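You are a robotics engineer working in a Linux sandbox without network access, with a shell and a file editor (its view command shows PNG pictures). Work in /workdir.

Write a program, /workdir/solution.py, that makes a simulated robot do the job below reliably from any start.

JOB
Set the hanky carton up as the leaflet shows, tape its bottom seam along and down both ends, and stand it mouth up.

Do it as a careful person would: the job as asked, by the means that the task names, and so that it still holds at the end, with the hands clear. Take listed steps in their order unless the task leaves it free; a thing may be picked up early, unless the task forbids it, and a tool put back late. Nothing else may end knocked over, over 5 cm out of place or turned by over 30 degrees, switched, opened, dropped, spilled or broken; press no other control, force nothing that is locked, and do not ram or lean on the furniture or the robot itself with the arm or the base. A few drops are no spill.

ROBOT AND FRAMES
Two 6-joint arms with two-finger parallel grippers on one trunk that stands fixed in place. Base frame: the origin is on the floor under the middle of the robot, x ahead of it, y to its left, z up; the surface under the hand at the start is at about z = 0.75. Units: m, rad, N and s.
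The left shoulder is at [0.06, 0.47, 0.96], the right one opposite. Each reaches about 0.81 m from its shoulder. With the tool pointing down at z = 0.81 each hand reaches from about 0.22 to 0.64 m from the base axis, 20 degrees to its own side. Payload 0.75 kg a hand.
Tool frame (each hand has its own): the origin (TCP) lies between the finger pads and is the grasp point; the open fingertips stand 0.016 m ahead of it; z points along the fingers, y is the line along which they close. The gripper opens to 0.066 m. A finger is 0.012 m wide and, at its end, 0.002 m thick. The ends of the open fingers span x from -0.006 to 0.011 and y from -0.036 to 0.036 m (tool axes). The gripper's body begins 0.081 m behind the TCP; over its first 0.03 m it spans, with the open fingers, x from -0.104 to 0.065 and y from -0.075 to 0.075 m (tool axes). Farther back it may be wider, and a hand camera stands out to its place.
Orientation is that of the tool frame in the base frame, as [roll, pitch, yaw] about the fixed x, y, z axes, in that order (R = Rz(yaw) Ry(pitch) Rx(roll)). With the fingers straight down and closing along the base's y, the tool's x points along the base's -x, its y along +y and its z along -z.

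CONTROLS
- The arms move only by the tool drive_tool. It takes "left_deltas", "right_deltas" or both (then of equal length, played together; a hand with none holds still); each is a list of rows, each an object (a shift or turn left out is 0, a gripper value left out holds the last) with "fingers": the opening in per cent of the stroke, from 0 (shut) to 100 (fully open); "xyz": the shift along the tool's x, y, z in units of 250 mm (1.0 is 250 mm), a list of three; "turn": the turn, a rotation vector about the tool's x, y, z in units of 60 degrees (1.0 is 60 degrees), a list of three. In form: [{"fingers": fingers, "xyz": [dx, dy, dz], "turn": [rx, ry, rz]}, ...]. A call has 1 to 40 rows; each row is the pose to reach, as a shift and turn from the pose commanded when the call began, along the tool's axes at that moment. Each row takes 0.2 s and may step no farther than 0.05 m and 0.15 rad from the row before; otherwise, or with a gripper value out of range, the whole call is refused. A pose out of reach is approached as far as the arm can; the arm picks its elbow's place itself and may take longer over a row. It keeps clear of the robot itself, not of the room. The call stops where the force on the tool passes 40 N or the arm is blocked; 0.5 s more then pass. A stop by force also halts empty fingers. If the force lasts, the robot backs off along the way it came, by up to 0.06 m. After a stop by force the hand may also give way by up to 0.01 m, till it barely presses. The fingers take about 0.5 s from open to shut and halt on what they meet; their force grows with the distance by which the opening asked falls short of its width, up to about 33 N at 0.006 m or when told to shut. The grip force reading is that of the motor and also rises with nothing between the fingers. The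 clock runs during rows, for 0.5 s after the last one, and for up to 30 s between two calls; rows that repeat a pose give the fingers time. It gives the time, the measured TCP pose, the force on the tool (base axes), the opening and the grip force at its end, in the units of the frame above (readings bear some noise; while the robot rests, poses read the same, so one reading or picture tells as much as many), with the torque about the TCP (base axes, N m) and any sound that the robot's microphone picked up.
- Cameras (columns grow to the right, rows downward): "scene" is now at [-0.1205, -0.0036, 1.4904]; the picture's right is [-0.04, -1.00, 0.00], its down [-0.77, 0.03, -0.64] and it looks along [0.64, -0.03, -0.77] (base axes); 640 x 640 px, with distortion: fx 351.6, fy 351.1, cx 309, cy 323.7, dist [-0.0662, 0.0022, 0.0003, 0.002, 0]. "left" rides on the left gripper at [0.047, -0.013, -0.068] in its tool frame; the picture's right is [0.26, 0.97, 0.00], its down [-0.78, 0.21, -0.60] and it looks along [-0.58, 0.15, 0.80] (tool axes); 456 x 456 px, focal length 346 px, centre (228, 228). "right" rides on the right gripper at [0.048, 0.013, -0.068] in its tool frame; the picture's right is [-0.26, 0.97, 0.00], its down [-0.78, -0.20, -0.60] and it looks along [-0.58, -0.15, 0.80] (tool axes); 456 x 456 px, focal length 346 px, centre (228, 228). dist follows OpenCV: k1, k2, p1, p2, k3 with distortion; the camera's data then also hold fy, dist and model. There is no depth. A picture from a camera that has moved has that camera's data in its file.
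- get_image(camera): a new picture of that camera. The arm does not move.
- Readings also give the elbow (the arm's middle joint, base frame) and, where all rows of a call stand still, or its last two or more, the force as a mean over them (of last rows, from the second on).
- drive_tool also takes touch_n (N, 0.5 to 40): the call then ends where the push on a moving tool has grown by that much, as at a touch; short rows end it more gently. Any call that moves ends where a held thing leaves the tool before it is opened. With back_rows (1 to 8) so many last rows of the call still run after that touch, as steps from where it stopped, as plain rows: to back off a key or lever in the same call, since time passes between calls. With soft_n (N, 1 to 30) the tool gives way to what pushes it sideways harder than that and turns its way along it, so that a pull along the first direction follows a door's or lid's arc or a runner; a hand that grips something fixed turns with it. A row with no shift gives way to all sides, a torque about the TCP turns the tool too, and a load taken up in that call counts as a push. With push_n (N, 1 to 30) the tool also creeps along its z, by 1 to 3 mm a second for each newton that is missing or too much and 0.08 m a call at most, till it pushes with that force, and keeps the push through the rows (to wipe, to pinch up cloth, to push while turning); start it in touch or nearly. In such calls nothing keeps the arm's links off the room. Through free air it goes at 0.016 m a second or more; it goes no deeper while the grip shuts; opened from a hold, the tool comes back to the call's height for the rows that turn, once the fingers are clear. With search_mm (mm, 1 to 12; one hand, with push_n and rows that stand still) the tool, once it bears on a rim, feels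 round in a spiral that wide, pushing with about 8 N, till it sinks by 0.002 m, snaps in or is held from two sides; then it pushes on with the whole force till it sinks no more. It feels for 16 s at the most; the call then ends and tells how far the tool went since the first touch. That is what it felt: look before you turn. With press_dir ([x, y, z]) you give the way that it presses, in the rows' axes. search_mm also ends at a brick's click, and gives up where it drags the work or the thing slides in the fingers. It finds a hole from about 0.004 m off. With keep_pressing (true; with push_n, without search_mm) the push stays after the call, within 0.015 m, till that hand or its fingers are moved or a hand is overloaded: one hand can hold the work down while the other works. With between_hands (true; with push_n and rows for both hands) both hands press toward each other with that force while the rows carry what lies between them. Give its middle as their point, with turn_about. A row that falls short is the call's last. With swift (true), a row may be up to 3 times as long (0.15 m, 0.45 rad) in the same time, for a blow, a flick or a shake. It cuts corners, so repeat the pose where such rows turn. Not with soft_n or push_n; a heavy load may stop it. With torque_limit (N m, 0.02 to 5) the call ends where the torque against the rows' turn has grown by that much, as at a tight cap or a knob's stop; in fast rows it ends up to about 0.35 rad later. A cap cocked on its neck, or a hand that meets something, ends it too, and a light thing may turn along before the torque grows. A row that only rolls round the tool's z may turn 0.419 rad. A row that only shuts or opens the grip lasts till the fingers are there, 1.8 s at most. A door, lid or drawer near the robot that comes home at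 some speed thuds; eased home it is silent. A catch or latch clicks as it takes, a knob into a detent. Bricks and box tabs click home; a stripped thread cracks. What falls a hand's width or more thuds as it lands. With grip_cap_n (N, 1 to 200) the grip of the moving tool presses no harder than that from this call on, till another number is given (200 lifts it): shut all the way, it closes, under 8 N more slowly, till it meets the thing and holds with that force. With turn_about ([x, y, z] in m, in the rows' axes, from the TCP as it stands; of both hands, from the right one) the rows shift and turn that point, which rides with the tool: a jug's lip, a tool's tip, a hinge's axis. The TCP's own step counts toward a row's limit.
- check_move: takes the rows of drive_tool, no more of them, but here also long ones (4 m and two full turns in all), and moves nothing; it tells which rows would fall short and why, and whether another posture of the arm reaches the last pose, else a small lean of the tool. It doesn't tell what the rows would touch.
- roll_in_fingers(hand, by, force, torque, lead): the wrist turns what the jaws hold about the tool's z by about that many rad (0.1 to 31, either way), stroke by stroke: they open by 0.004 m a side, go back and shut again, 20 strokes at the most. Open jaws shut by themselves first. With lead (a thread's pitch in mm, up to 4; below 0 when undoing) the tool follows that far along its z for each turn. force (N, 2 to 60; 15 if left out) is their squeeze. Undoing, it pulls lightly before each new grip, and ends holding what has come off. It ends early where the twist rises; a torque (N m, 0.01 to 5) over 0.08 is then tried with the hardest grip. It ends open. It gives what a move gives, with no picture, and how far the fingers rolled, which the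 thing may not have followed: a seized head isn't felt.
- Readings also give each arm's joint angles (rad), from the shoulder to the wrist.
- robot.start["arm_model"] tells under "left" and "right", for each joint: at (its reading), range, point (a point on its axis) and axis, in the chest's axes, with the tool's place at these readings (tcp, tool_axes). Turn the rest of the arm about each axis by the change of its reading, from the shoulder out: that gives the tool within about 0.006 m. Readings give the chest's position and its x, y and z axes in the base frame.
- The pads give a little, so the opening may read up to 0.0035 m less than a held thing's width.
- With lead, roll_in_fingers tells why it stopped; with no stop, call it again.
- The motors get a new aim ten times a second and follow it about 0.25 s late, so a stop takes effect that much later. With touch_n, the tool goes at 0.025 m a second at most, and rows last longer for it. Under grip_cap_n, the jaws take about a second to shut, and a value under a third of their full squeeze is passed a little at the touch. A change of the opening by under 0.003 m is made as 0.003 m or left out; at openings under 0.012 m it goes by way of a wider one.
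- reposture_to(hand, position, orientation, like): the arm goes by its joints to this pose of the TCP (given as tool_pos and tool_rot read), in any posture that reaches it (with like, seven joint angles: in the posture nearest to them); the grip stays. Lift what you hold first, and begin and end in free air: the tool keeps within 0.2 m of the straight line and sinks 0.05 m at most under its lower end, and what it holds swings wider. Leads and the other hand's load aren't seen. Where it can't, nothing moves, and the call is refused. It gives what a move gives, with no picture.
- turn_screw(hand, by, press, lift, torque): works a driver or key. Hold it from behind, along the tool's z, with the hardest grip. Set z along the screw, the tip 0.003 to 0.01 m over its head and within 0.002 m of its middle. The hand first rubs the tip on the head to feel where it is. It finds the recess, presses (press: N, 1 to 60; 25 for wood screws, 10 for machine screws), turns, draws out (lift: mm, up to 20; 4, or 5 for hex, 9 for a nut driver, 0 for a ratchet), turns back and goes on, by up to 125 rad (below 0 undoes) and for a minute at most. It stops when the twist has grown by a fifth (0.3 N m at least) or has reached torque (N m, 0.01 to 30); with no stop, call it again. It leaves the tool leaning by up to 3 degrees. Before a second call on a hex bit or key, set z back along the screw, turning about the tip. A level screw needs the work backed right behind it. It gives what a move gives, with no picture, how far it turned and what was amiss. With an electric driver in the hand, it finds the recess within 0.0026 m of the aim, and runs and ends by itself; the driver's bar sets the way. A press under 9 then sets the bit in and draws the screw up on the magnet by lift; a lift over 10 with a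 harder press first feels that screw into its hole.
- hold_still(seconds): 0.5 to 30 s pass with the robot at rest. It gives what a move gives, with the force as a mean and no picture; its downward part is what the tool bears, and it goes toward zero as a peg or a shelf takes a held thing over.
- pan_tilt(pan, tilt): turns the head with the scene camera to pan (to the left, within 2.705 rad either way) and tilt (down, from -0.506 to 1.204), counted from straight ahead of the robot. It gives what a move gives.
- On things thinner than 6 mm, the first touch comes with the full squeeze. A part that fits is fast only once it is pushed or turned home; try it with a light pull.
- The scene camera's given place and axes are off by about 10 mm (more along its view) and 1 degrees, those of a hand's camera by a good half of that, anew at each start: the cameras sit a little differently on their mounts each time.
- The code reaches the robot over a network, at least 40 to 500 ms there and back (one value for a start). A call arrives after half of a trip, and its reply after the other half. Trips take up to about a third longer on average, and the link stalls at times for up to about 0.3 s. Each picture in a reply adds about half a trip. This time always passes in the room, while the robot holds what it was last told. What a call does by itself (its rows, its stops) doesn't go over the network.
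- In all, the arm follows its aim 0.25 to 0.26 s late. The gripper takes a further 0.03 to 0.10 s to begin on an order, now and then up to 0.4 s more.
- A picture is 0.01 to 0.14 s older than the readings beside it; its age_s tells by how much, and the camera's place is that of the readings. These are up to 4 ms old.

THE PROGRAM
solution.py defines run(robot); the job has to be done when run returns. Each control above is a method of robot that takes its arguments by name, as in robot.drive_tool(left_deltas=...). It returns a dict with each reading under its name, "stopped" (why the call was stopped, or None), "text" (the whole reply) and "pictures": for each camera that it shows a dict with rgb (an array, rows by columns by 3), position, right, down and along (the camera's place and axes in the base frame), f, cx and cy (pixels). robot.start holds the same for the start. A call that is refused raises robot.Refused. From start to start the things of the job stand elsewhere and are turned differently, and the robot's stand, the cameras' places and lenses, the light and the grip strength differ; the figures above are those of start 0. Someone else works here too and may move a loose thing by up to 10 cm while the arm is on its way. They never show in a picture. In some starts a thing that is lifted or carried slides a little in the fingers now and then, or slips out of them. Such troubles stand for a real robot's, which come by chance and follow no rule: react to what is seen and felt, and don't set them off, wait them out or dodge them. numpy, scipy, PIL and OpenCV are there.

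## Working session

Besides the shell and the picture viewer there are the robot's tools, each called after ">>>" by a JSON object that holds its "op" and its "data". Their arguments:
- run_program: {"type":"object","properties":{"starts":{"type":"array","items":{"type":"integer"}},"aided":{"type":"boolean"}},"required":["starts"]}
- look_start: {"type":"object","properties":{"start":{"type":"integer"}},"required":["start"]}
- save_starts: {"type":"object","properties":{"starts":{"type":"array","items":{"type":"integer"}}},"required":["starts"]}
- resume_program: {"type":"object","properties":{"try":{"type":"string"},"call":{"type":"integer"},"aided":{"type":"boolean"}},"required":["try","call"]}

Start 0 reads:
time_s: 0.0
left_tool_pos: [0.3612, 0.2096, 1.0576]
left_tool_rot: [3.131, -0.011, 3.139]
left_force: [0.1, 0.5, -0.3]
left_wrist_torque: [-0.03, 0.03, 0.0]
left_width: 0.066
left_gripper_force: 0.2
left_joint angles: [0.714, 0.143, 0.0, 1.398, 0.0, 1.616, 0.71]
left_elbow: [0.137, 0.4032, 1.2481]
right_tool_pos: [0.3377, -0.0991, 1.0261]
right_tool_rot: [-3.129, -0.011, -3.138]
right_force: [0.5, -0.1, -0.6]
right_wrist_torque: [0.0, 0.02, -0.03]
right_width: 0.066
right_gripper_force: 0.1
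right_joint angles: [0.929, 0.382, 0.0, 1.157, 0.002, 1.62, 0.923]
right_elbow: [0.1599, -0.3361, 1.2158]
chest position: [0.0001, -0.0, 0.9599]
chest axes: [[1.0, -0.0002, 0.0], [0.0002, 1.0, 0.0], [0.0, 0.0, 1.0]]
head pan, tilt: [-0.042, 0.874]
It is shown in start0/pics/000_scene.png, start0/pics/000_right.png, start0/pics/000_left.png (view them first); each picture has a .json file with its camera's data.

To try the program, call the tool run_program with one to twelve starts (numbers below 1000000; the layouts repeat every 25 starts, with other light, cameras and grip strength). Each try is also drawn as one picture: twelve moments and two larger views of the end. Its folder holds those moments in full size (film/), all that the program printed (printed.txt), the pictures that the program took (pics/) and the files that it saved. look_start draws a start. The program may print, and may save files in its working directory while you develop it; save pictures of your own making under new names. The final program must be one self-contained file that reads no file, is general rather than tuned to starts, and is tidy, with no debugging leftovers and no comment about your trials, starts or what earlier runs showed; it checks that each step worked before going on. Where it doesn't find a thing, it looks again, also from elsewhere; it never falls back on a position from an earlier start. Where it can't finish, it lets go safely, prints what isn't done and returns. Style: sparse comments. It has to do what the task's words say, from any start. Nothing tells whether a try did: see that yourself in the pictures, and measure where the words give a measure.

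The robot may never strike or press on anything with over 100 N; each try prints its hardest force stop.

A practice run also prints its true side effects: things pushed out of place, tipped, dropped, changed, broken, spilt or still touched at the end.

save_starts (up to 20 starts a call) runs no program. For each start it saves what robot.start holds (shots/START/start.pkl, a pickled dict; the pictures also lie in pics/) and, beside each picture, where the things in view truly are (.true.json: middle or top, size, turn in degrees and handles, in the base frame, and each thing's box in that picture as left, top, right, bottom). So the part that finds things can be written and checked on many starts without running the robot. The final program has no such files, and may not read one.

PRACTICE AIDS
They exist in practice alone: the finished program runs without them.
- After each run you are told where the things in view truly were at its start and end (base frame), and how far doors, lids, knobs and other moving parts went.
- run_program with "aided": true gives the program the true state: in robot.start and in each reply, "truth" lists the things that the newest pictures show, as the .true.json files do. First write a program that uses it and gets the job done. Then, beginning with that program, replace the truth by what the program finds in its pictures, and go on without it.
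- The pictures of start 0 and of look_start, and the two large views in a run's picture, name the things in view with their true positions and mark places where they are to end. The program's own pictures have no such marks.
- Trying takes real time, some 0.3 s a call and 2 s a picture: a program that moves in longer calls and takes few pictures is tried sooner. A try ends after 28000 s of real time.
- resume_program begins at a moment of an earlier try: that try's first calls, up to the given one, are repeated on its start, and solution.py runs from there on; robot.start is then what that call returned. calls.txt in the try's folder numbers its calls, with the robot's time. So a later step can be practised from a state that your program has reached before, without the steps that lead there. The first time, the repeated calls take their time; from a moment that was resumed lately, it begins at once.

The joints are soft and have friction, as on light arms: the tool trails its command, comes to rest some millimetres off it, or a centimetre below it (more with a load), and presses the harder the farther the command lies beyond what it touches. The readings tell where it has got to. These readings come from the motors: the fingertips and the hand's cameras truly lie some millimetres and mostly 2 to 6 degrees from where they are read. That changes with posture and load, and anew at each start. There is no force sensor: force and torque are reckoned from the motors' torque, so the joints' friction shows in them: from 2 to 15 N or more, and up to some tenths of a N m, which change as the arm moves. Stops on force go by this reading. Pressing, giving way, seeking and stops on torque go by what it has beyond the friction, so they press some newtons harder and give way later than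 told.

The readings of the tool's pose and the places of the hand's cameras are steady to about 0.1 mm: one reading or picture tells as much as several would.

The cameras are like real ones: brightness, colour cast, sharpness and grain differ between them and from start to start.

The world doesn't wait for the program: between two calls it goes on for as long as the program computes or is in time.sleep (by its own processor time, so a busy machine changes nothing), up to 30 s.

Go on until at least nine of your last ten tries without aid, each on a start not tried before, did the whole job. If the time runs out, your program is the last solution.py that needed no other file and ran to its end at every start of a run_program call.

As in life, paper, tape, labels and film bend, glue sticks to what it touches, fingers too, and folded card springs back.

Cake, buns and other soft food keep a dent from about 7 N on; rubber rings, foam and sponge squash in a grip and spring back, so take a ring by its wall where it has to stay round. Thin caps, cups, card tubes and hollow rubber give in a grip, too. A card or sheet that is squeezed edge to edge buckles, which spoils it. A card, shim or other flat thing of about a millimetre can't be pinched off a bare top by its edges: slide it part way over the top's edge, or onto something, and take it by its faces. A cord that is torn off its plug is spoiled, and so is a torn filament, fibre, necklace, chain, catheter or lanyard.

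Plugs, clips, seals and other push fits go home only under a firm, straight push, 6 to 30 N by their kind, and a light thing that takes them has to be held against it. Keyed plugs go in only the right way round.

```bash
cd /workdir; ls -laR . | head -50; cat start0/pics/*.json; nproc; free -g; python3 -c "import numpy, scipy, cv2, PIL; print(numpy.__version__, scipy.__version__, cv2.__version__, PIL.__version__)"
```

```text
.:
total 16
drwxr-xr-x  4 agent agent 4096 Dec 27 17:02 .
drwxr-xr-x 22 root  root  4096 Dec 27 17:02 ..
drwxr-xr-x  2 agent agent 4096 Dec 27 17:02 pics
drwxr-xr-x  3 agent agent 4096 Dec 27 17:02 start0

./pics:
total 8
drwxr-xr-x 2 agent agent 4096 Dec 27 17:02 .
drwxr-xr-x 4 agent agent 4096 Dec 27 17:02 ..

./start0:
total 12
drwxr-xr-x 3 agent agent 4096 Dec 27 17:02 .
drwxr-xr-x 4 agent agent 4096 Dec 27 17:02 ..
drwxr-xr-x 2 agent agent 4096 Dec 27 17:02 pics

./start0/pics:
total 1120
drwxr-xr-x 2 agent agent   4096 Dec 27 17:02 .
drwxr-xr-x 3 agent agent   4096 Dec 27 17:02 ..
-rw-r--r-- 1 agent agent    197 Jan  1  1970 000_left.json
-rw-r--r-- 1 agent agent 284264 Jan  1  1970 000_left.png
-rw-r--r-- 1 agent agent    199 Jan  1  1970 000_right.json
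-rw-r--r-- 1 agent agent 284013 Jan  1  1970 000_right.png
-rw-r--r-- 1 agent agent    277 Jan  1  1970 000_scene.json
-rw-r--r-- 1 agent agent 550897 Jan  1  1970 000_scene.png
{"position": [0.3152, 0.1969, 1.1258], "right": [-0.2539, 0.9671, 0.0146], "down": [0.7842, 0.197, 0.5883], "along": [0.5661, 0.1608, -0.8085], "f": 345.7, "cx": 228.0, "cy": 228.0, "age_s": 0.037}{"position": [0.2922, -0.0867, 1.0949], "right": [0.251, 0.9679, -0.0159], "down": [0.7845, -0.1937, 0.5891], "along": [0.567, -0.1603, -0.8079], "f": 345.7, "cx": 228.0, "cy": 228.0, "age_s": 0.027}{"position": [-0.1205, -0.0036, 1.4904], "right": [-0.0414, -0.9991, 0.0], "down": [-0.767, 0.0318, -0.6408], "along": [0.6403, -0.0266, -0.7677], "f": 351.6, "cx": 309.0, "cy": 323.7, "fy": 351.1, "dist": [-0.0662, 0.0022, 0.0003, 0.002, 0], "model": "radial", "age_s": 0.023}2
               total        used        free      shared  buff/cache   available
Mem:               3           0           3           0           0           3
Swap:              0           0           0
2.3.5 1.16.1 4.12.0 12.3.0
```

View /workdir/start0/pics/000_scene.png

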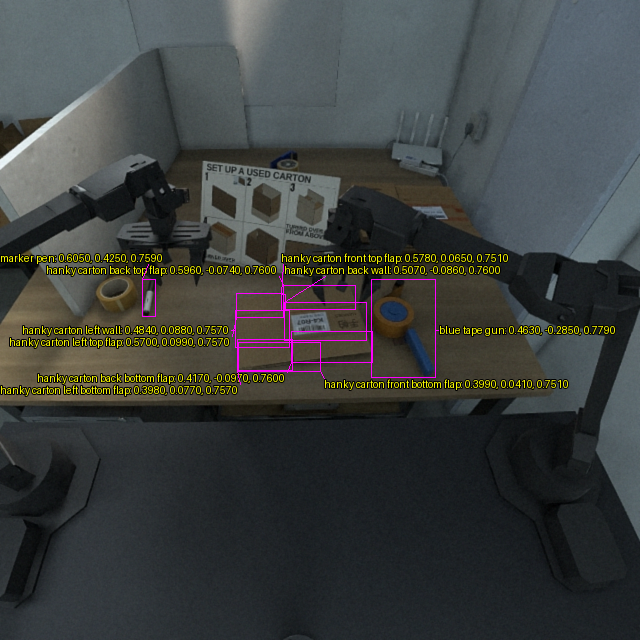

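View /workdir/start0/pics/000_right.png

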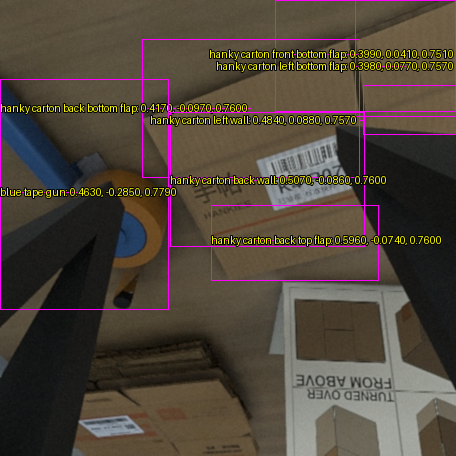

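View /workdir/start0/pics/000_left.png

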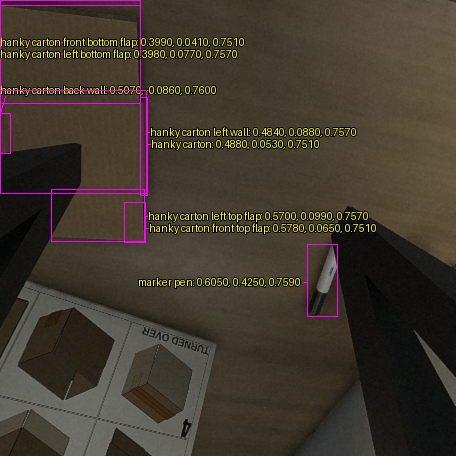

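>>> {"op": "save_starts", "data": {"starts": [0,1,2,3,4,5,6,7,8,9,10,11,12,13,14,15,16,17,18,19]}}

```text
shots/0: start.pkl, pics/000_scene.true.json, pics/000_right.true.json, pics/000_left.true.json
shots/1: start.pkl, pics/000_scene.true.json, pics/000_right.true.json, pics/000_left.true.json
shots/2: start.pkl, pics/000_scene.true.json, pics/000_right.true.json, pics/000_left.true.json
shots/3: start.pkl, pics/000_scene.true.json, pics/000_right.true.json, pics/000_left.true.json
shots/4: start.pkl, pics/000_scene.true.json, pics/000_right.true.json, pics/000_left.true.json
shots/5: start.pkl, pics/000_scene.true.json, pics/000_right.true.json, pics/000_left.true.json
shots/6: start.pkl, pics/000_scene.true.json, pics/000_right.true.json, pics/000_left.true.json
shots/7: start.pkl, pics/000_scene.true.json, pics/000_right.true.json, pics/000_left.true.json
shots/8: start.pkl, pics/000_scene.true.json, pics/000_right.true.json, pics/000_left.true.json
shots/9: start.pkl, pics/000_scene.true.json, pics/000_right.true.json, pics/000_left.true.json
shots/10: start.pkl, pics/000_scene.true.json, pics/000_right.true.json, pics/000_left.true.json
shots/11: start.pkl, pics/000_scene.true.json, pics/000_right.true.json, pics/000_left.true.json
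shots/12: start.pkl, pics/000_scene.true.json, pics/000_right.true.json, pics/000_left.true.json
shots/13: start.pkl, pics/000_scene.true.json, pics/000_right.true.json, pics/000_left.true.json
shots/14: start.pkl, pics/000_scene.true.json, pics/000_right.true.json, pics/000_left.true.json
shots/15: start.pkl, pics/000_scene.true.json, pics/000_right.true.json, pics/000_left.true.json
shots/16: start.pkl, pics/000_scene.true.json, pics/000_right.true.json, pics/000_left.true.json
shots/17: start.pkl, pics/000_scene.true.json, pics/000_right.true.json, pics/000_left.true.json
shots/18: start.pkl, pics/000_scene.true.json, pics/000_right.true.json, pics/000_left.true.json
shots/19: start.pkl, pics/000_scene.true.json, pics/000_right.true.json, pics/000_left.true.json
```

```bash
cd /workdir; ls -R shots/0; for f in shots/0/pics/*.true.json; do echo $f; cat $f; echo; done; python3 -c "
import pickle
s=pickle.load(open('shots/0/start.pkl','rb'))
for k,v in s.items():
    if k=='pictures':
        for c,p in v.items(): print(c,{a:(b if a!='rgb' else b.shape) for a,b in p.items()})
    else: print(k,':',v)
"
```

```text
shots/0:
pics
start.pkl

shots/0/pics:
000_left.json
000_left.png
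000_left.true.json
000_right.json
000_right.png
000_right.true.json
000_scene.json
000_scene.png
000_scene.true.json
shots/0/pics/000_left.true.json
{"time_s": 0.0, "things": [{"name": "hanky carton", "centre": [0.488, 0.053, 0.751], "size": [0.21, 0.11, 0.003], "yaw": -83.0, "tilt": 0, "foot_top_z": [0.75, 0.753], "box": [140, 97, 147, 195]}, {"name": "hanky carton back bottom flap", "centre": [0.417, -0.097, 0.76], "handles": [[0.394, -0.135, 0.76]], "moves": "turns", "axis": [0.13, -0.99, 0.0], "pivot": [0.452, -0.093, 0.76], "now": 0.0, "shut_open": [90.0, 0.0]}, {"name": "hanky carton front bottom flap", "centre": [0.399, 0.041, 0.751], "handles": [[0.367, 0.072, 0.751]], "moves": "turns", "axis": [-0.13, 0.99, 0.0], "pivot": [0.434, 0.046, 0.751], "now": 0.0, "shut_open": [90.0, 0.0], "box": [0, 0, 140, 90]}, {"name": "hanky carton back wall", "centre": [0.507, -0.086, 0.76], "moves": "turns", "axis": [-0.99, -0.13, 0.0], "pivot": [0.52, -0.19, 0.758], "now": 178.0, "shut_open": [90.0, 0.0], "box": [0, 113, 10, 153]}, {"name": "hanky carton left bottom flap", "centre": [0.398, 0.077, 0.757], "handles": [[0.373, 0.051, 0.758]], "moves": "turns", "axis": [0.13, -0.99, 0.03], "pivot": [0.433, 0.081, 0.757], "now": 0.0, "shut_open": [90.0, 0.0], "box": [0, 5, 140, 103]}, {"name": "blue tape gun", "centre": [0.463, -0.285, 0.779], "size": [0.307, 0.125, 0.058], "yaw": 10.0, "tilt": 0, "foot_top_z": [0.75, 0.808], "handles": [[0.374, -0.318, 0.779]]}, {"name": "hanky carton left wall", "centre": [0.484, 0.088, 0.757], "moves": "turns", "axis": [-0.99, -0.13, 0.0], "pivot": [0.493, 0.019, 0.758], "now": 2.0, "shut_open": [90.0, 0.0], "box": [0, 90, 146, 193]}, {"name": "hanky carton back top flap", "centre": [0.596, -0.074, 0.76], "handles": [[0.623, -0.07, 0.76]], "moves":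 "turns", "axis": [-0.13, 0.99, 0.0], "pivot": [0.561, -0.078, 0.76], "now": 0.0, "shut_open": [90.0, 0.0]}, {"name": "hanky carton left top flap", "centre": [0.57, 0.099, 0.757], "handles": [[0.597, 0.103, 0.757]], "moves": "turns", "axis": [-0.13, 0.99, -0.03], "pivot": [0.535, 0.095, 0.757], "now": 0.0, "shut_open": [90.0, 0.0], "box": [51, 189, 144, 241]}, {"name": "hanky carton front top flap", "centre": [0.578, 0.065, 0.751], "handles": [[0.605, 0.069, 0.751]], "moves": "turns", "axis": [0.13, -0.99, 0.0], "pivot": [0.543, 0.06, 0.751], "now": 0.0, "shut_open": [90.0, 0.0], "box": [124, 202, 145, 242]}, {"name": "marker pen", "centre": [0.605, 0.425, 0.759], "size": [0.135, 0.02, 0.018], "yaw": 7.0, "tilt": 0, "foot_top_z": [0.75, 0.768], "box": [307, 244, 337, 316]}]}
shots/0/pics/000_right.true.json
{"time_s": 0.0, "things": [{"name": "hanky carton", "centre": [0.488, 0.053, 0.751], "size": [0.21, 0.11, 0.003], "yaw": -83.0, "tilt": 0, "foot_top_z": [0.75, 0.753]}, {"name": "hanky carton back bottom flap", "centre": [0.417, -0.097, 0.76], "handles": [[0.394, -0.135, 0.76]], "moves": "turns", "axis": [0.13, -0.99, 0.0], "pivot": [0.452, -0.093, 0.76], "now": 0.0, "shut_open": [90.0, 0.0], "box": [142, 39, 359, 177]}, {"name": "hanky carton front bottom flap", "centre": [0.399, 0.041, 0.751], "handles": [[0.367, 0.072, 0.751]], "moves": "turns", "axis": [-0.13, 0.99, 0.0], "pivot": [0.434, 0.046, 0.751], "now": 0.0, "shut_open": [90.0, 0.0], "box": [275, 0, 455, 111]}, {"name": "hanky carton back wall", "centre": [0.507, -0.086, 0.76], "moves": "turns", "axis": [-0.99, -0.13, 0.0], "pivot": [0.52, -0.19, 0.758], "now": 178.0, "shut_open": [90.0, 0.0], "box": [170, 112, 364, 246]}, {"name": "hanky carton left bottom flap", "centre": [0.398, 0.077, 0.757], "handles":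 [[0.373, 0.051, 0.758]], "moves": "turns", "axis": [0.13, -0.99, 0.03], "pivot": [0.433, 0.081, 0.757], "now": 0.0, "shut_open": [90.0, 0.0], "box": [355, 0, 456, 116]}, {"name": "blue tape gun", "centre": [0.463, -0.285, 0.779], "size": [0.307, 0.125, 0.058], "yaw": 10.0, "tilt": 0, "foot_top_z": [0.75, 0.808], "handles": [[0.374, -0.318, 0.779]], "box": [0, 79, 168, 309]}, {"name": "hanky carton left wall", "centre": [0.484, 0.088, 0.757], "moves": "turns", "axis": [-0.99, -0.13, 0.0], "pivot": [0.493, 0.019, 0.758], "now": 2.0, "shut_open": [90.0, 0.0], "box": [363, 85, 456, 134]}, {"name": "hanky carton back top flap", "centre": [0.596, -0.074, 0.76], "handles": [[0.623, -0.07, 0.76]], "moves": "turns", "axis": [-0.13, 0.99, 0.0], "pivot": [0.561, -0.078, 0.76], "now": 0.0, "shut_open": [90.0, 0.0], "box": [211, 205, 378, 280]}, {"name": "hanky carton left top flap", "centre": [0.57, 0.099, 0.757], "handles": [[0.597, 0.103, 0.757]], "moves": "turns", "axis": [-0.13, 0.99, -0.03], "pivot": [0.535, 0.095, 0.757], "now": 0.0, "shut_open": [90.0, 0.0]}, {"name": "hanky carton front top flap", "centre": [0.578, 0.065, 0.751], "handles": [[0.605, 0.069, 0.751]], "moves": "turns", "axis": [0.13, -0.99, 0.0], "pivot": [0.543, 0.06, 0.751], "now": 0.0, "shut_open": [90.0, 0.0]}, {"name": "marker pen", "centre": [0.605, 0.425, 0.759], "size": [0.135, 0.02, 0.018], "yaw": 7.0, "tilt": 0, "foot_top_z": [0.75, 0.768]}]}
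shots/0/pics/000_scene.true.json
{"time_s": 0.0, "things": [{"name": "hanky carton", "centre": [0.488, 0.053, 0.751], "size": [0.21, 0.11, 0.003], "yaw": -83.0, "tilt": 0, "foot_top_z": [0.75, 0.753]}, {"name": "hanky carton back bottom flap", "centre": [0.417, -0.097, 0.76], "handles": [[0.394, -0.135, 0.76]], "moves": "turns", "axis": [0.13, -0.99, 0.0], "pivot": [0.452, -0.093, 0.76], "now": 0.0, "shut_open": [90.0, 0.0], "box": [291, 331, 372, 362]}, {"name": "hanky carton front bottom flap", "centre": [0.399, 0.041, 0.751], "handles": [[0.367, 0.072, 0.751]], "moves": "turns", "axis": [-0.13, 0.99, 0.0], "pivot": [0.434, 0.046, 0.751], "now": 0.0, "shut_open": [90.0, 0.0], "box": [238, 342, 320, 371]}, {"name": "hanky carton back wall", "centre": [0.507, -0.086, 0.76], "moves": "turns", "axis": [-0.99, -0.13, 0.0], "pivot": [0.52, -0.19, 0.758], "now": 178.0, "shut_open": [90.0, 0.0], "box": [284, 302, 366, 340]}, {"name": "hanky carton left bottom flap", "centre": [0.398, 0.077, 0.757], "handles": [[0.373, 0.051, 0.758]], "moves": "turns", "axis": [0.13, -0.99, 0.03], "pivot": [0.433, 0.081, 0.757], "now": 0.0, "shut_open": [90.0, 0.0], "box": [237, 339, 292, 370]}, {"name": "blue tape gun", "centre": [0.463, -0.285, 0.779], "size": [0.307, 0.125, 0.058], "yaw": 10.0, "tilt": 0, "foot_top_z": [0.75, 0.808], "handles": [[0.374, -0.318, 0.779]], "box": [371, 279, 435, 377]}, {"name": "hanky carton left wall", "centre": [0.484, 0.088, 0.757], "moves": "turns", "axis": [-0.99, -0.13, 0.0], "pivot": [0.493, 0.019, 0.758], "now": 2.0, "shut_open": [90.0, 0.0], "box": [235, 310, 289, 347]}, {"name": "hanky carton back top flap", "centre": [0.596, -0.074, 0.76], "handles": [[0.623, -0.07, 0.76]], "moves": "turns", "axis": [-0.13, 0.99, 0.0], "pivot": [0.561, -0.078, 0.76],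 "now": 0.0, "shut_open": [90.0, 0.0], "box": [283, 285, 355, 309]}, {"name": "hanky carton left top flap", "centre": [0.57, 0.099, 0.757], "handles": [[0.597, 0.103, 0.757]], "moves": "turns", "axis": [-0.13, 0.99, -0.03], "pivot": [0.535, 0.095, 0.757], "now": 0.0, "shut_open": [90.0, 0.0], "box": [236, 293, 283, 317]}, {"name": "hanky carton front top flap", "centre": [0.578, 0.065, 0.751], "handles": [[0.605, 0.069, 0.751]], "moves": "turns", "axis": [0.13, -0.99, 0.0], "pivot": [0.543, 0.06, 0.751], "now": 0.0, "shut_open": [90.0, 0.0], "box": [281, 294, 285, 310]}, {"name": "marker pen", "centre": [0.605, 0.425, 0.759], "size": [0.135, 0.02, 0.018], "yaw": 7.0, "tilt": 0, "foot_top_z": [0.75, 0.768], "box": [142, 279, 155, 316]}]}
stopped : None
text : time_s: 0.0
left_tool_pos: [0.3612, 0.2096, 1.0576]
left_tool_rot: [3.131, -0.011, 3.139]
left_force: [0.1, 0.5, -0.3]
left_wrist_torque: [-0.03, 0.03, 0.0]
left_width: 0.066
left_gripper_force: 0.2
left_joint angles: [0.714, 0.143, 0.0, 1.398, 0.0, 1.616, 0.71]
left_elbow: [0.137, 0.4032, 1.2481]
right_tool_pos: [0.3377, -0.0991, 1.0261]
right_tool_rot: [-3.129, -0.011, -3.138]
right_force: [0.5, -0.1, -0.6]
right_wrist_torque: [0.0, 0.02, -0.03]
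right_width: 0.066
right_gripper_force: 0.1
right_joint angles: [0.929, 0.382, 0.0, 1.157, 0.002, 1.62, 0.923]
right_elbow: [0.1599, -0.3361, 1.2158]
chest position: [0.0001, -0.0, 0.9599]
chest axes: [[1.0, -0.0002, 0.0], [0.0002, 1.0, 0.0], [0.0, 0.0, 1.0]]
head pan, tilt: [-0.042, 0.874]
time_s : 0.0
left_tool_pos : [0.3612, 0.2096, 1.0576]
left_tool_rot : [3.131, -0.011, 3.139]
left_force : [0.1, 0.5, -0.3]
left_wrist_torque : [-0.03, 0.03, 0.0]
left_width : 0.066
left_gripper_force : 0.2
left_joint angles : [0.714, 0.143, 0.0, 1.398, 0.0, 1.616, 0.71]
left_elbow : [0.137, 0.4032, 1.2481]
right_tool_pos : [0.3377, -0.0991, 1.0261]
right_tool_rot : [-3.129, -0.011, -3.138]
right_force : [0.5, -0.1, -0.6]
right_wrist_torque : [0.0, 0.02, -0.03]
right_width : 0.066
right_gripper_force : 0.1
right_joint angles : [0.929, 0.382, 0.0, 1.157, 0.002, 1.62, 0.923]
right_elbow : [0.1599, -0.3361, 1.2158]
chest position : [0.0001, -0.0, 0.9599]
chest axes : [[1.0, -0.0002, 0.0], [0.0002, 1.0, 0.0], [0.0, 0.0, 1.0]]
head pan, tilt : [-0.042, 0.874]
scene {'position': array([-0.1205, -0.0036,  1.4904]), 'right': array([-0.0414, -0.9991,  0.    ]), 'down': array([-0.767 ,  0.0318, -0.6408]), 'along': array([ 0.6403, -0.0266, -0.7677]), 'f': 351.6, 'cx': 309.0, 'cy': 323.7, 'fy': 351.1, 'dist': array([-0.0662,  0.0022,  0.0003,  0.002 ,  0.    ]), 'model': 'radial', 'age_s': 0.023, 'rgb': (640, 640, 3)}
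right {'position': array([ 0.2922, -0.0867,  1.0949]), 'right': array([ 0.251 ,  0.9679, -0.0159]), 'down': array([ 0.7845, -0.1937,  0.5891]), 'along': array([ 0.567 , -0.1603, -0.8079]), 'f': 345.7, 'cx': 228.0, 'cy': 228.0, 'age_s': 0.027, 'rgb': (456, 456, 3)}
left {'position': array([0.3152, 0.1969, 1.1258]), 'right': array([-0.2539,  0.9671,  0.0146]), 'down': array([0.7842, 0.197 , 0.5883]), 'along': array([ 0.5661,  0.1608, -0.8085]), 'f': 345.7, 'cx': 228.0, 'cy': 228.0, 'age_s': 0.037, 'rgb': (456, 456, 3)}
arm_model : {'left': {'at': [0.71297, 0.14277, 0.0, 1.39871, -0.0007, 1.61652, 0.70965], 'range': [[-3.05433, 3.05433], [-1.81514, 1.22173], [0.0, 0.0], [0.03491, 3.10669], [-3.05433, 3.05433], [-1.8326, 2.19911], [-3.05433, 3.05433]], 'point': [[0.06, 0.47, -0.048], [0.06, 0.47, 0.0], [0.06, 0.47, 0.0], [0.1369, 0.4035, 0.2885], [0.2881, 0.2728, 0.2943], [0.3637, 0.2074, 0.2973], [0.3624, 0.2086, 0.1925]], 'axis': [[0.0, 0.0, -1.0], [0.6541, 0.7564, 0.0], [0.0, 0.0, 0.0], [0.6541, 0.7564, 0.0], [-0.7561, 0.6538, -0.0293], [0.6541, 0.7564, 0.0007], [0.012, -0.0113, 0.9999]], 'slides': [False, False, False, False, False, False, False], 'tcp': [0.3614, 0.2096, 0.0976], 'tool_axes': [[-0.9999, 0.0024, 0.0113], [0.0026, 0.9999, 0.0112], [-0.0112, 0.0113, -0.9999]]}, 'right': {'at': [0.92782, 0.3817, 0.0, 1.15715, 0.00105, 1.61984, 0.92241], 'range': [[-3.05433, 3.05433], [-1.81514, 1.22173], [0.0, 0.0], [0.03491, 3.10669], [-3.05433, 3.05433], [-1.8326, 2.19911], [-3.05433, 3.05433]], 'point': [[0.06, -0.47, -0.0481], [0.06, -0.47, 0.0], [0.06, -0.47, 0.0], [0.1601, -0.3363, 0.2562], [0.28, -0.1763, 0.2626], [0.3399, -0.0964, 0.2658], [0.3388, -0.0977, 0.1611]], 'axis': [[0.0, 0.0, 1.0], [-0.8003, 0.5996, 0.0], [0.0, 0.0, 0.0], [-0.8003, 0.5996, 0.0], [0.5993, 0.7999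, 0.0319], [-0.8003, 0.5996, 0.0011], [-0.0112, -0.013, -0.9999]], 'slides': [False, False, False, False, False, False, False], 'tcp': [0.3378, -0.099, 0.0661], 'tool_axes': [[-0.9999, -0.0045, 0.0104], [-0.0047, 0.9999, -0.013], [-0.0104, -0.013, -0.9999]]}}
```

```bash
cd /workdir; mkdir -p v; cat > mont.py <<'E'
import sys, numpy as np
from PIL import Image, ImageDraw
def montage(ims, cols, out, labels=None):
    w=max(i.size[0] for i in ims); h=max(i.size[1] for i in ims)
    rows=(len(ims)+cols-1)//cols
    M=Image.new('RGB',(w*cols,h*rows))
    for k,i in enumerate(ims):
        M.paste(i,((k%cols)*w,(k//cols)*h))
        if labels: ImageDraw.Draw(M).text(((k%cols)*w+3,(k//cols)*h+3),str(labels[k]),fill=(255,255,0))
    M.save(out)
def bright(im, g=0.65):
    a=np.asarray(im.convert('RGB')).astype(float)/255
    return Image.fromarray((a**g*255).astype(np.uint8))
E
python3 -c "
from mont import *
ims=[bright(Image.open(f'shots/{i}/pics/000_scene.png')).crop((60,120,580,440)) for i in range(12)]
montage(ims,3,'v/a.png',range(12))
ims=[bright(Image.open(f'shots/{i}/pics/000_scene.png')).crop((60,120,580,440)) for i in range(12,20)]
montage(ims,3,'v/b.png',range(12,20))
"
```

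```text
(no output)
```

View /workdir/v/a.png

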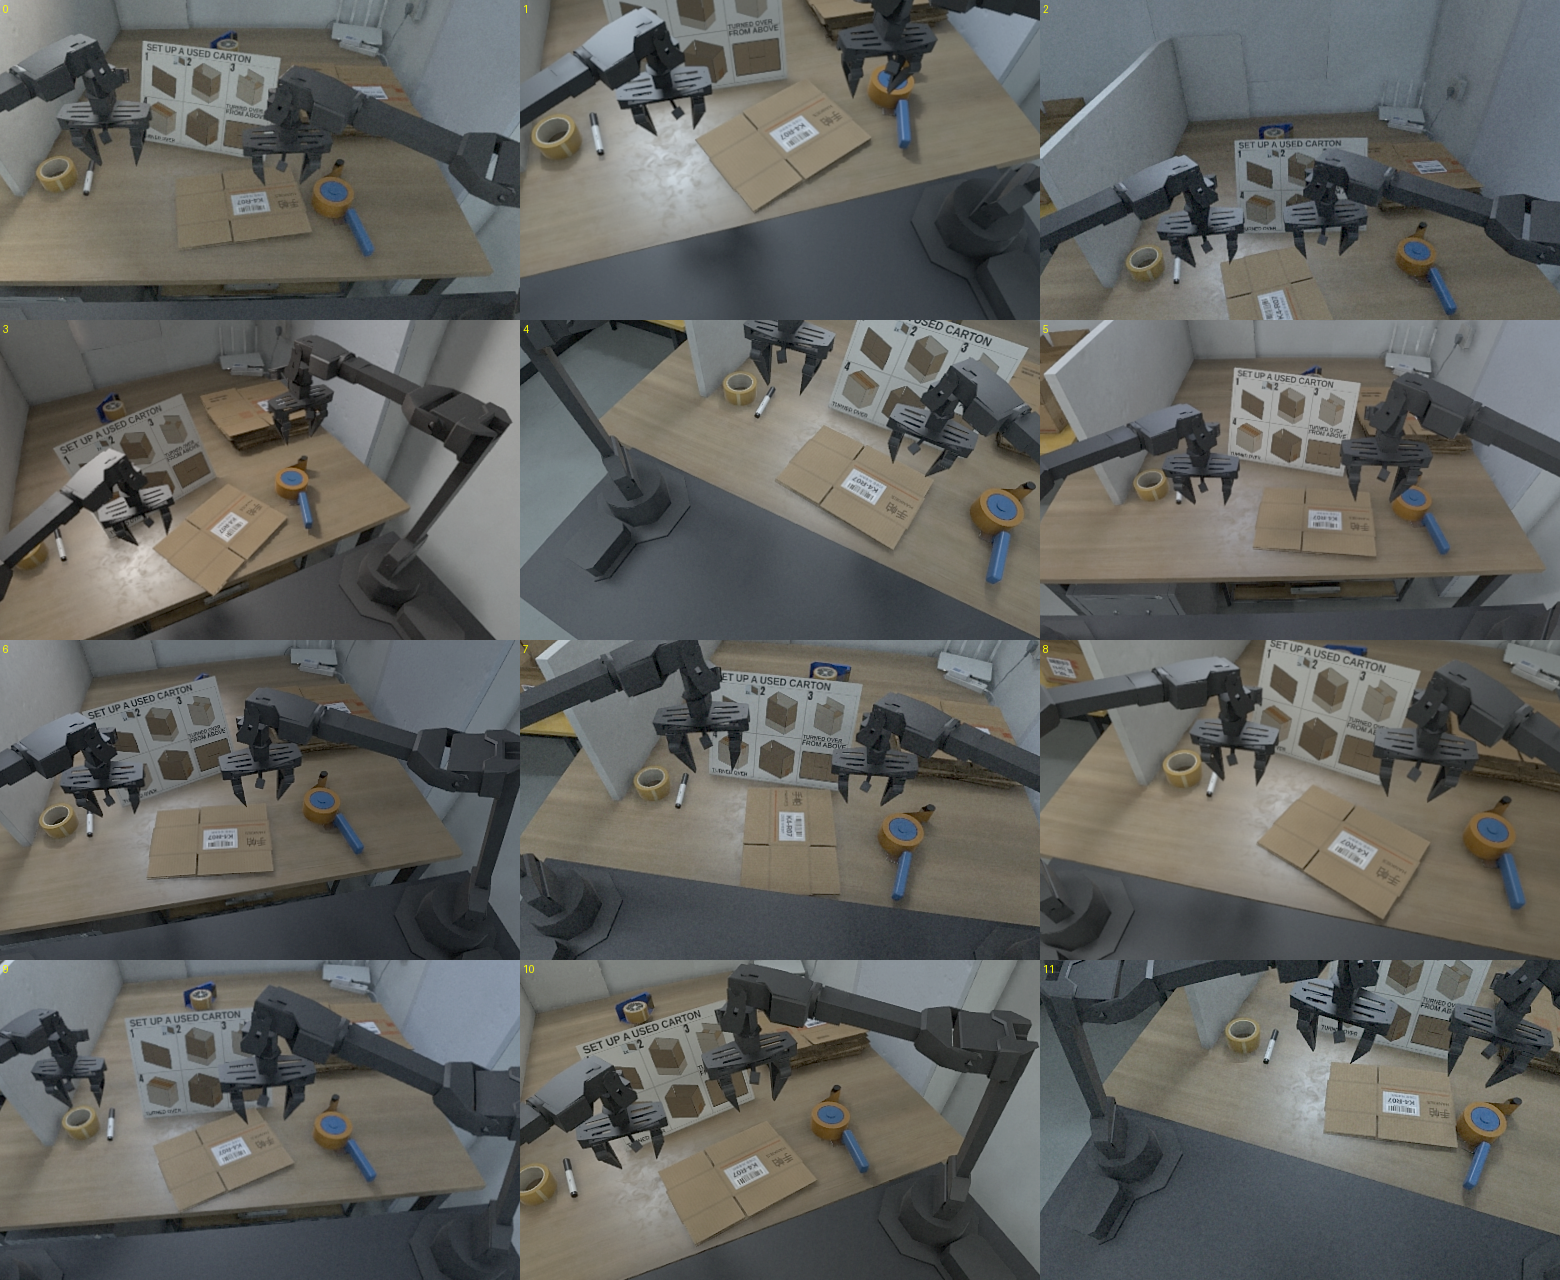

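View /workdir/v/b.png

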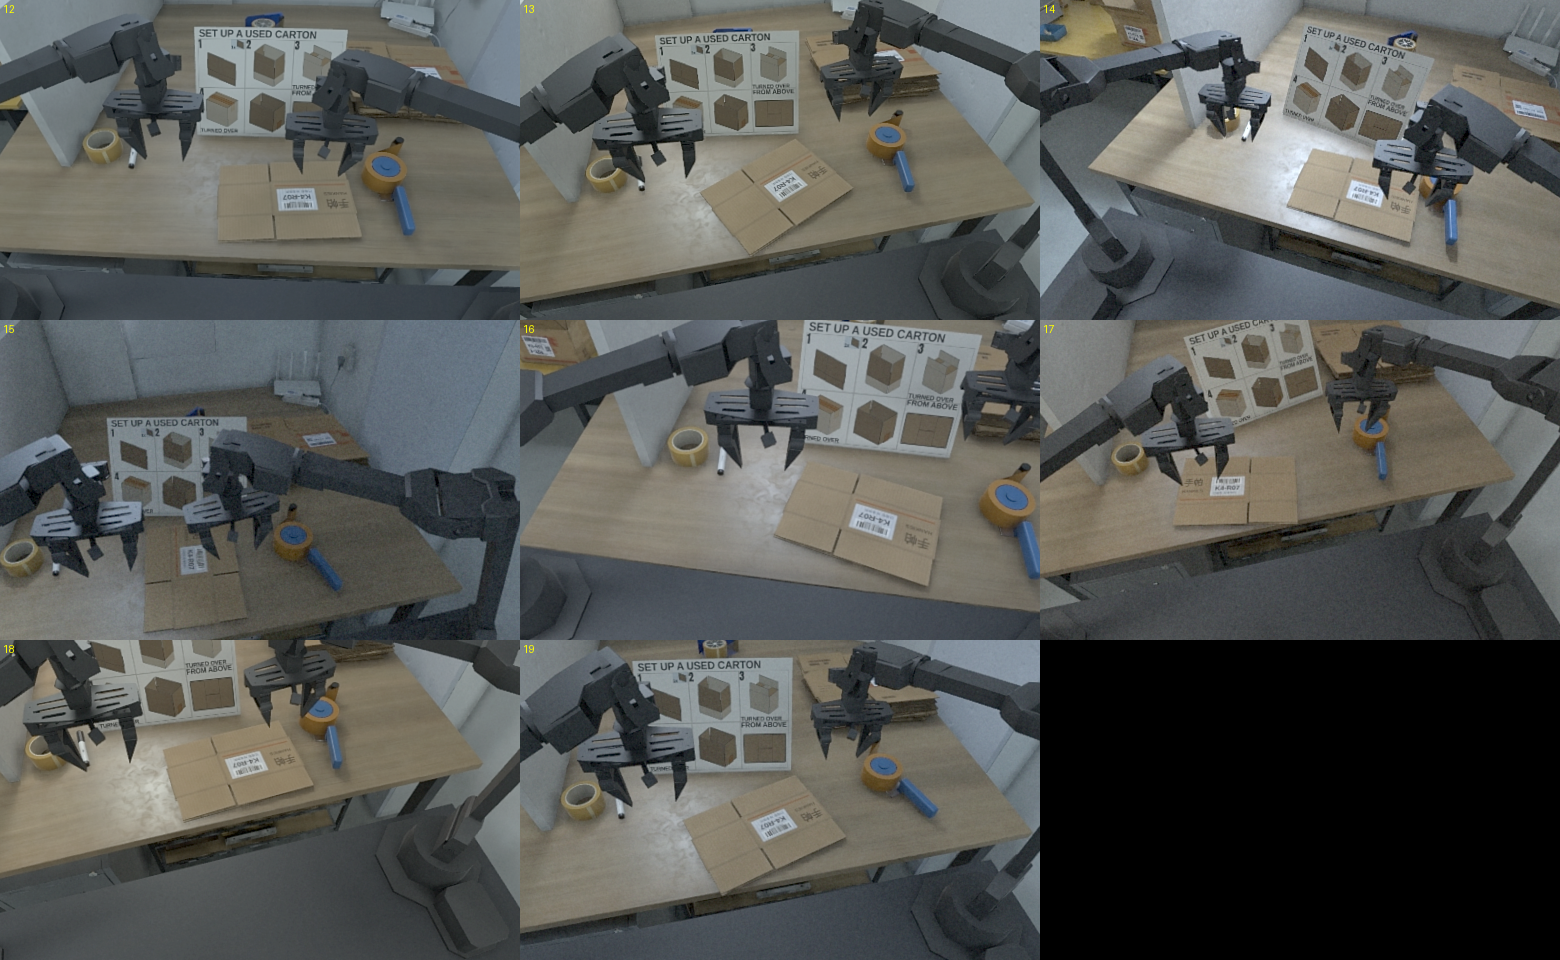

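>>> {"op": "save_starts", "data": {"starts": [20,21,22,23,24]}}

```text
shots/20: start.pkl, pics/000_scene.true.json, pics/000_right.true.json, pics/000_left.true.json
shots/21: start.pkl, pics/000_scene.true.json, pics/000_right.true.json, pics/000_left.true.json
shots/22: start.pkl, pics/000_scene.true.json, pics/000_right.true.json, pics/000_left.true.json
shots/23: start.pkl, pics/000_scene.true.json, pics/000_right.true.json, pics/000_left.true.json
shots/24: start.pkl, pics/000_scene.true.json, pics/000_right.true.json, pics/000_left.true.json
```

```bash
cd /workdir; cat > lst.py <<'E'
import json,pickle,numpy as np
for i in range(25):
    T={}
    for c in ['scene','left','right']:
        for t in json.load(open(f'shots/{i}/pics/000_{c}.true.json'))['things']: T[t['name']]=t
    s=pickle.load(open(f'shots/{i}/start.pkl','rb'))
    c=T['hanky carton']; g=T['blue tape gun']; m=T.get('marker pen',{})
    p=s['pictures']['scene']
    print(i,c['centre'],c['size'],c['yaw'],T['hanky carton back wall']['now'],'|',g['centre'],g['yaw'],g['size'],'|',m.get('centre'),'|',np.round(p['position'],2),p['f'],s['head pan, tilt'], [n for n in T if 'hanky' not in n and n not in ('blue tape gun','marker pen')])
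E
python3 lst.py
```

```text
0 [0.488, 0.053, 0.751] [0.21, 0.11, 0.003] -83.0 178.0 | [0.463, -0.285, 0.779] 10.0 [0.307, 0.125, 0.058] | [0.605, 0.425, 0.759] | [-0.12 -0.    1.49] 351.6 [-0.042, 0.874] []
1 [0.394, -0.147, 0.751] [0.21, 0.11, 0.003] -69.0 178.0 | [0.459, -0.516, 0.779] -22.0 [0.307, 0.125, 0.058] | [0.555, 0.225, 0.759] | [-0.14 -0.02  1.47] 382.3 [-0.258, 1.072] ['carton leaflet', 'new tape roll']Traceback (most recent call last):
  File "/workdir/lst.py", line 7, in <module>
    c=T['hanky carton']; g=T['blue tape gun']; m=T.get('marker pen',{})
      ~^^^^^^^^^^^^^^^^
KeyError: 'hanky carton'
```

```bash
cd /workdir; cat > lst.py <<'E'
import json,pickle,numpy as np
for i in range(25):
    T={}
    for c in ['scene','left','right']:
        for t in json.load(open(f'shots/{i}/pics/000_{c}.true.json'))['things']: T[t['name']]=t
    s=pickle.load(open(f'shots/{i}/start.pkl','rb'))
    c=T.get('hanky carton',{}); g=T.get('blue tape gun',{}); m=T.get('marker pen',{}); b=T.get('hanky carton back wall',{})
    p=s['pictures']['scene']
    print(i,c.get('centre'),c.get('yaw'),b.get('centre'),b.get('axis'),b.get('now'),'|',g.get('centre'),g.get('yaw'),'|',m.get('centre'),'|',np.round(p['position'],2),p['f'],s['head pan, tilt'])
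    for n in T:
        if 'hanky' not in n and n not in ('blue tape gun','marker pen'): print('      ',{k:v for k,v in T[n].items() if k!='box'})
E
python3 lst.py
```

```text
0 [0.488, 0.053, 0.751] -83.0 [0.507, -0.086, 0.76] [-0.99, -0.13, 0.0] 178.0 | [0.463, -0.285, 0.779] 10.0 | [0.605, 0.425, 0.759] | [-0.12 -0.    1.49] 351.6 [-0.042, 0.874]
1 [0.394, -0.147, 0.751] -69.0 [0.445, -0.277, 0.76] [-0.93, -0.36, 0.0] 178.0 | [0.459, -0.516, 0.779] -22.0 | [0.555, 0.225, 0.759] | [-0.14 -0.02  1.47] 382.3 [-0.258, 1.072]
       {'name': 'carton leaflet', 'centre': [0.727, -0.078, 0.883], 'size': [0.42, 0.193, 0.265], 'yaw': -93.0, 'tilt': 0, 'foot_top_z': [0.75, 1.015]}
       {'name': 'new tape roll', 'centre': [0.555, 0.315, 0.774], 'size': [0.103, 0.103, 0.048], 'yaw': -90.0, 'tilt': 0, 'foot_top_z': [0.75, 0.798]}
2 None None [0.341, -0.02, 0.76] [-0.2, 0.98, 0.0] 178.0 | [0.463, -0.434, 0.779] -1.0 | [0.555, 0.275, 0.759] | [-0.11 -0.01  1.51] 326.3 [-0.098, 0.689]
       {'name': 'new tape roll', 'centre': [0.555, 0.365, 0.774], 'size': [0.103, 0.103, 0.048], 'yaw': -90.0, 'tilt': 0, 'foot_top_z': [0.75, 0.798]}
3 [0.405, -0.131, 0.751] -63.0 [0.468, -0.256, 0.76] [-0.89, -0.45, 0.0] 178.0 | [0.476, -0.474, 0.779] -22.0 | [0.605, 0.275, 0.759] | [-0.13 -0.04  1.49] 311.2 [-0.435, 0.878]
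       {'name': 'carton leaflet', 'centre': [0.715, -0.043, 0.883], 'size': [0.42, 0.193, 0.265], 'yaw': -73.0, 'tilt': 0, 'foot_top_z': [0.75, 1.015]}
4 [0.419, 0.144, 0.751] -98.0 [0.4, 0.005, 0.76] [-0.99, 0.14, 0.0] 178.0 | [0.439, -0.285, 0.779] 0.0 | [0.555, 0.425, 0.759] | [-0.14  0.03  1.47] 323.7 [0.494, 1.08]
       {'name': 'carton leaflet', 'centre': [0.73, 0.04, 0.883], 'size': [0.42, 0.193, 0.265], 'yaw': -90.0, 'tilt': 0, 'foot_top_z': [0.75, 1.015]}
       {'name': 'new tape roll', 'centre': [0.555, 0.515, 0.774], 'size': [0.103, 0.103, 0.048], 'yaw': -90.0, 'tilt': 0, 'foot_top_z': [0.75, 0.798]}
5 [0.523, -0.037, 0.751] -97.0 [0.506, -0.176, 0.76] [-0.99, 0.12, 0.0] 178.0 | [0.517, -0.42, 0.779] 6.0 | [0.655, 0.325, 0.759] | [-0.12 -0.    1.49] 324.1 [-0.037, 0.876]
       {'name': 'new tape roll', 'centre': [0.655, 0.415, 0.774], 'size': [0.103, 0.103, 0.048], 'yaw': -90.0, 'tilt': 0, 'foot_top_z': [0.75, 0.798]}
6 [0.466, 0.077, 0.751] -97.0 [0.449, -0.062, 0.76] [-0.99, 0.13, 0.0] 178.0 | [0.466, -0.352, 0.779] 8.0 | [0.605, 0.375, 0.759] | [-0.13 -0.01  1.48] 319.1 [-0.171, 0.941]
       {'name': 'new tape roll', 'centre': [0.605, 0.465, 0.774], 'size': [0.103, 0.103, 0.048], 'yaw': -90.0, 'tilt': 0, 'foot_top_z': [0.75, 0.798]}
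7 None None [0.457, 0.042, 0.76] [0.12, -0.99, 0.0] 178.0 | [0.383, -0.261, 0.779] -14.0 | [0.505, 0.375, 0.759] | [-0.13  0.01  1.48] 324.0 [0.15, 0.967]
       {'name': 'carton leaflet', 'centre': [0.68, 0.101, 0.883], 'size': [0.42, 0.193, 0.265], 'yaw': -91.0, 'tilt': 0, 'foot_top_z': [0.75, 1.015]}
8 [0.441, 0.06, 0.751] -113.0 [0.385, -0.069, 0.76] [-0.92, 0.4, 0.0] 178.0 | [0.462, -0.362, 0.779] 7.0 | [0.555, 0.375, 0.759] | [-0.13  0.02  1.48] 370.4 [0.213, 0.951]
       {'name': 'new tape roll', 'centre': [0.555, 0.465, 0.774], 'size': [0.103, 0.103, 0.048], 'yaw': -90.0, 'tilt': 0, 'foot_top_z': [0.75, 0.798]}
9 None None [0.474, -0.036, 0.76] [-0.93, -0.36, 0.0] 178.0 | [0.453, -0.32, 0.779] 12.0 | [0.605, 0.375, 0.759] | [-0.13 -0.01  1.48] 321.5 [-0.091, 0.946]
       {'name': 'new tape roll', 'centre': [0.605, 0.465, 0.774], 'size': [0.103, 0.103, 0.048], 'yaw': -90.0, 'tilt': 0, 'foot_top_z': [0.75, 0.798]}
       {'name': 'carton leaflet', 'centre': [0.723, 0.066, 0.883], 'size': [0.42, 0.193, 0.265], 'yaw': -89.0, 'tilt': 0, 'foot_top_z': [0.75, 1.015]}
10 [0.376, -0.07, 0.751] -81.0 [0.398, -0.208, 0.76] [-0.99, -0.16, 0.0] 178.0 | [0.413, -0.455, 0.779] -8.0 | [0.555, 0.275, 0.759] | [-0.13 -0.03  1.49] 343.5 [-0.393, 0.899]
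       {'name': 'carton leaflet', 'centre': [0.714, -0.073, 0.883], 'size': [0.42, 0.193, 0.265], 'yaw': -81.0, 'tilt': 0, 'foot_top_z': [0.75, 1.015]}
       {'name': 'new tape roll', 'centre': [0.555, 0.365, 0.774], 'size': [0.103, 0.103, 0.048], 'yaw': -90.0, 'tilt': 0, 'foot_top_z': [0.75, 0.798]}
11 None None [0.477, -0.123, 0.76] [-0.98, -0.18, 0.0] 178.0 | [0.413, -0.292, 0.779] -13.0 | None | [-0.14  0.02  1.47] 326.9 [0.325, 1.1]
12 [0.439, 0.008, 0.751] -86.0 [0.449, -0.131, 0.76] [-1.0, -0.07, 0.0] 178.0 | [0.49, -0.335, 0.779] 0.0 | None | [-0.12  0.    1.48] 347.9 [0.045, 0.937]
13 [0.427, -0.086, 0.751] -65.0 [0.487, -0.213, 0.76] [-0.91, -0.42, 0.0] 178.0 | [0.52, -0.514, 0.779] -12.0 | None | [-0.12 -0.02  1.49] 333.1 [-0.22, 0.906]
14 [0.502, 0.092, 0.751] -91.0 [0.498, -0.048, 0.76] [-1.0, 0.03, 0.0] 178.0 | [0.542, -0.218, 0.779] 4.0 | [0.655, 0.425, 0.759] | [-0.13  0.03  1.48] 322.7 [0.321, 0.942]
       {'name': 'new tape roll', 'centre': [0.655, 0.515, 0.774], 'size': [0.103, 0.103, 0.048], 'yaw': -90.0, 'tilt': 0, 'foot_top_z': [0.75, 0.798]}
15 [0.414, 0.004, 0.751] -2.0 [0.554, -0.002, 0.76] [-0.04, -1.0, 0.0] 178.0 | [0.473, -0.308, 0.779] 12.0 | None | [-0.12 -0.02  1.5 ] 347.2 [-0.222, 0.778]
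16 [0.422, -0.068, 0.751] -104.0 [0.389, -0.204, 0.76] [-0.97, 0.24, 0.0] 178.0 | [0.439, -0.485, 0.779] 0.0 | [0.555, 0.225, 0.759] | [-0.13  0.01  1.48] 369.8 [0.134, 0.983]
       {'name': 'carton leaflet', 'centre': [0.73, -0.16, 0.883], 'size': [0.42, 0.193, 0.265], 'yaw': -90.0, 'tilt': 0, 'foot_top_z': [0.75, 1.015]}
17 [0.453, -0.065, 0.751] 78.0 [0.481, 0.072, 0.76] [0.98, -0.21, 0.0] 178.0 | [0.539, -0.448, 0.779] -18.0 | None | [-0.13 -0.02  1.48] 319.1 [-0.23, 1.007]
18 [0.472, -0.097, 0.751] -87.0 [0.479, -0.237, 0.76] [-1.0, -0.05, 0.0] 178.0 | [0.544, -0.442, 0.779] -14.0 | None | [-0.14 -0.02  1.47] 354.2 [-0.265, 1.077]
19 [0.407, -0.072, 0.751] -74.0 [0.446, -0.206, 0.76] [-0.96, -0.28, 0.0] 178.0 | [0.506, -0.526, 0.779] 15.0 | None | [-0.13 -0.02  1.48] 359.6 [-0.234, 0.944]
       {'name': 'carton leaflet', 'centre': [0.755, -0.074, 0.883], 'size': [0.42, 0.193, 0.265], 'yaw': -100.0, 'tilt': 0, 'foot_top_z': [0.75, 1.015]}
20 [0.455, -0.047, 0.751] -118.0 [0.39, -0.171, 0.76] [-0.89, 0.46, 0.0] 178.0 | [0.471, -0.432, 0.779] -29.0 | [0.605, 0.325, 0.759] | [-0.13 -0.01  1.48] 324.1 [-0.068, 0.958]
21 [0.413, -0.038, 0.751] -98.0 [0.393, -0.176, 0.76] [-0.99, 0.14, 0.0] 178.0 | [0.44, -0.448, 0.779] -4.0 | [0.555, 0.275, 0.759] | [-0.12  0.01  1.49] 315.7 [0.148, 0.838]
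       {'name': 'new tape roll', 'centre': [0.555, 0.365, 0.774], 'size': [0.103, 0.103, 0.048], 'yaw': -90.0, 'tilt': 0, 'foot_top_z': [0.75, 0.798]}
       {'name': 'carton leaflet', 'centre': [0.703, -0.065, 0.883], 'size': [0.42, 0.193, 0.265], 'yaw': -79.0, 'tilt': 0, 'foot_top_z': [0.75, 1.015]}
22 [0.453, 0.069, 0.751] -140.0 [0.346, -0.021, 0.76] [-0.65, 0.76, 0.0] 178.0 | [0.452, -0.344, 0.779] 17.0 | [0.555, 0.375, 0.759] | [-0.12  0.04  1.5 ] 311.0 [0.415, 0.773]
       {'name': 'new tape roll', 'centre': [0.555, 0.465, 0.774], 'size': [0.103, 0.103, 0.048], 'yaw': -90.0, 'tilt': 0, 'foot_top_z': [0.75, 0.798]}
23 [0.389, -0.019, 0.751] -79.0 [0.416, -0.157, 0.76] [-0.98, -0.19, 0.0] 178.0 | None None | None | [-0.14 -0.    1.47] 349.1 [-0.049, 1.131]
24 [0.358, -0.075, 0.751] -72.0 [0.4, -0.208, 0.76] [-0.95, -0.3, 0.0] 178.0 | [0.418, -0.407, 0.779] -9.0 | [0.555, 0.325, 0.759] | [-0.14 -0.01  1.47] 384.5 [-0.129, 1.157]
       {'name': 'carton leaflet', 'centre': [0.711, -0.004, 0.883], 'size': [0.42, 0.193, 0.265], 'yaw': -85.0, 'tilt': 0, 'foot_top_z': [0.75, 1.015]}
```

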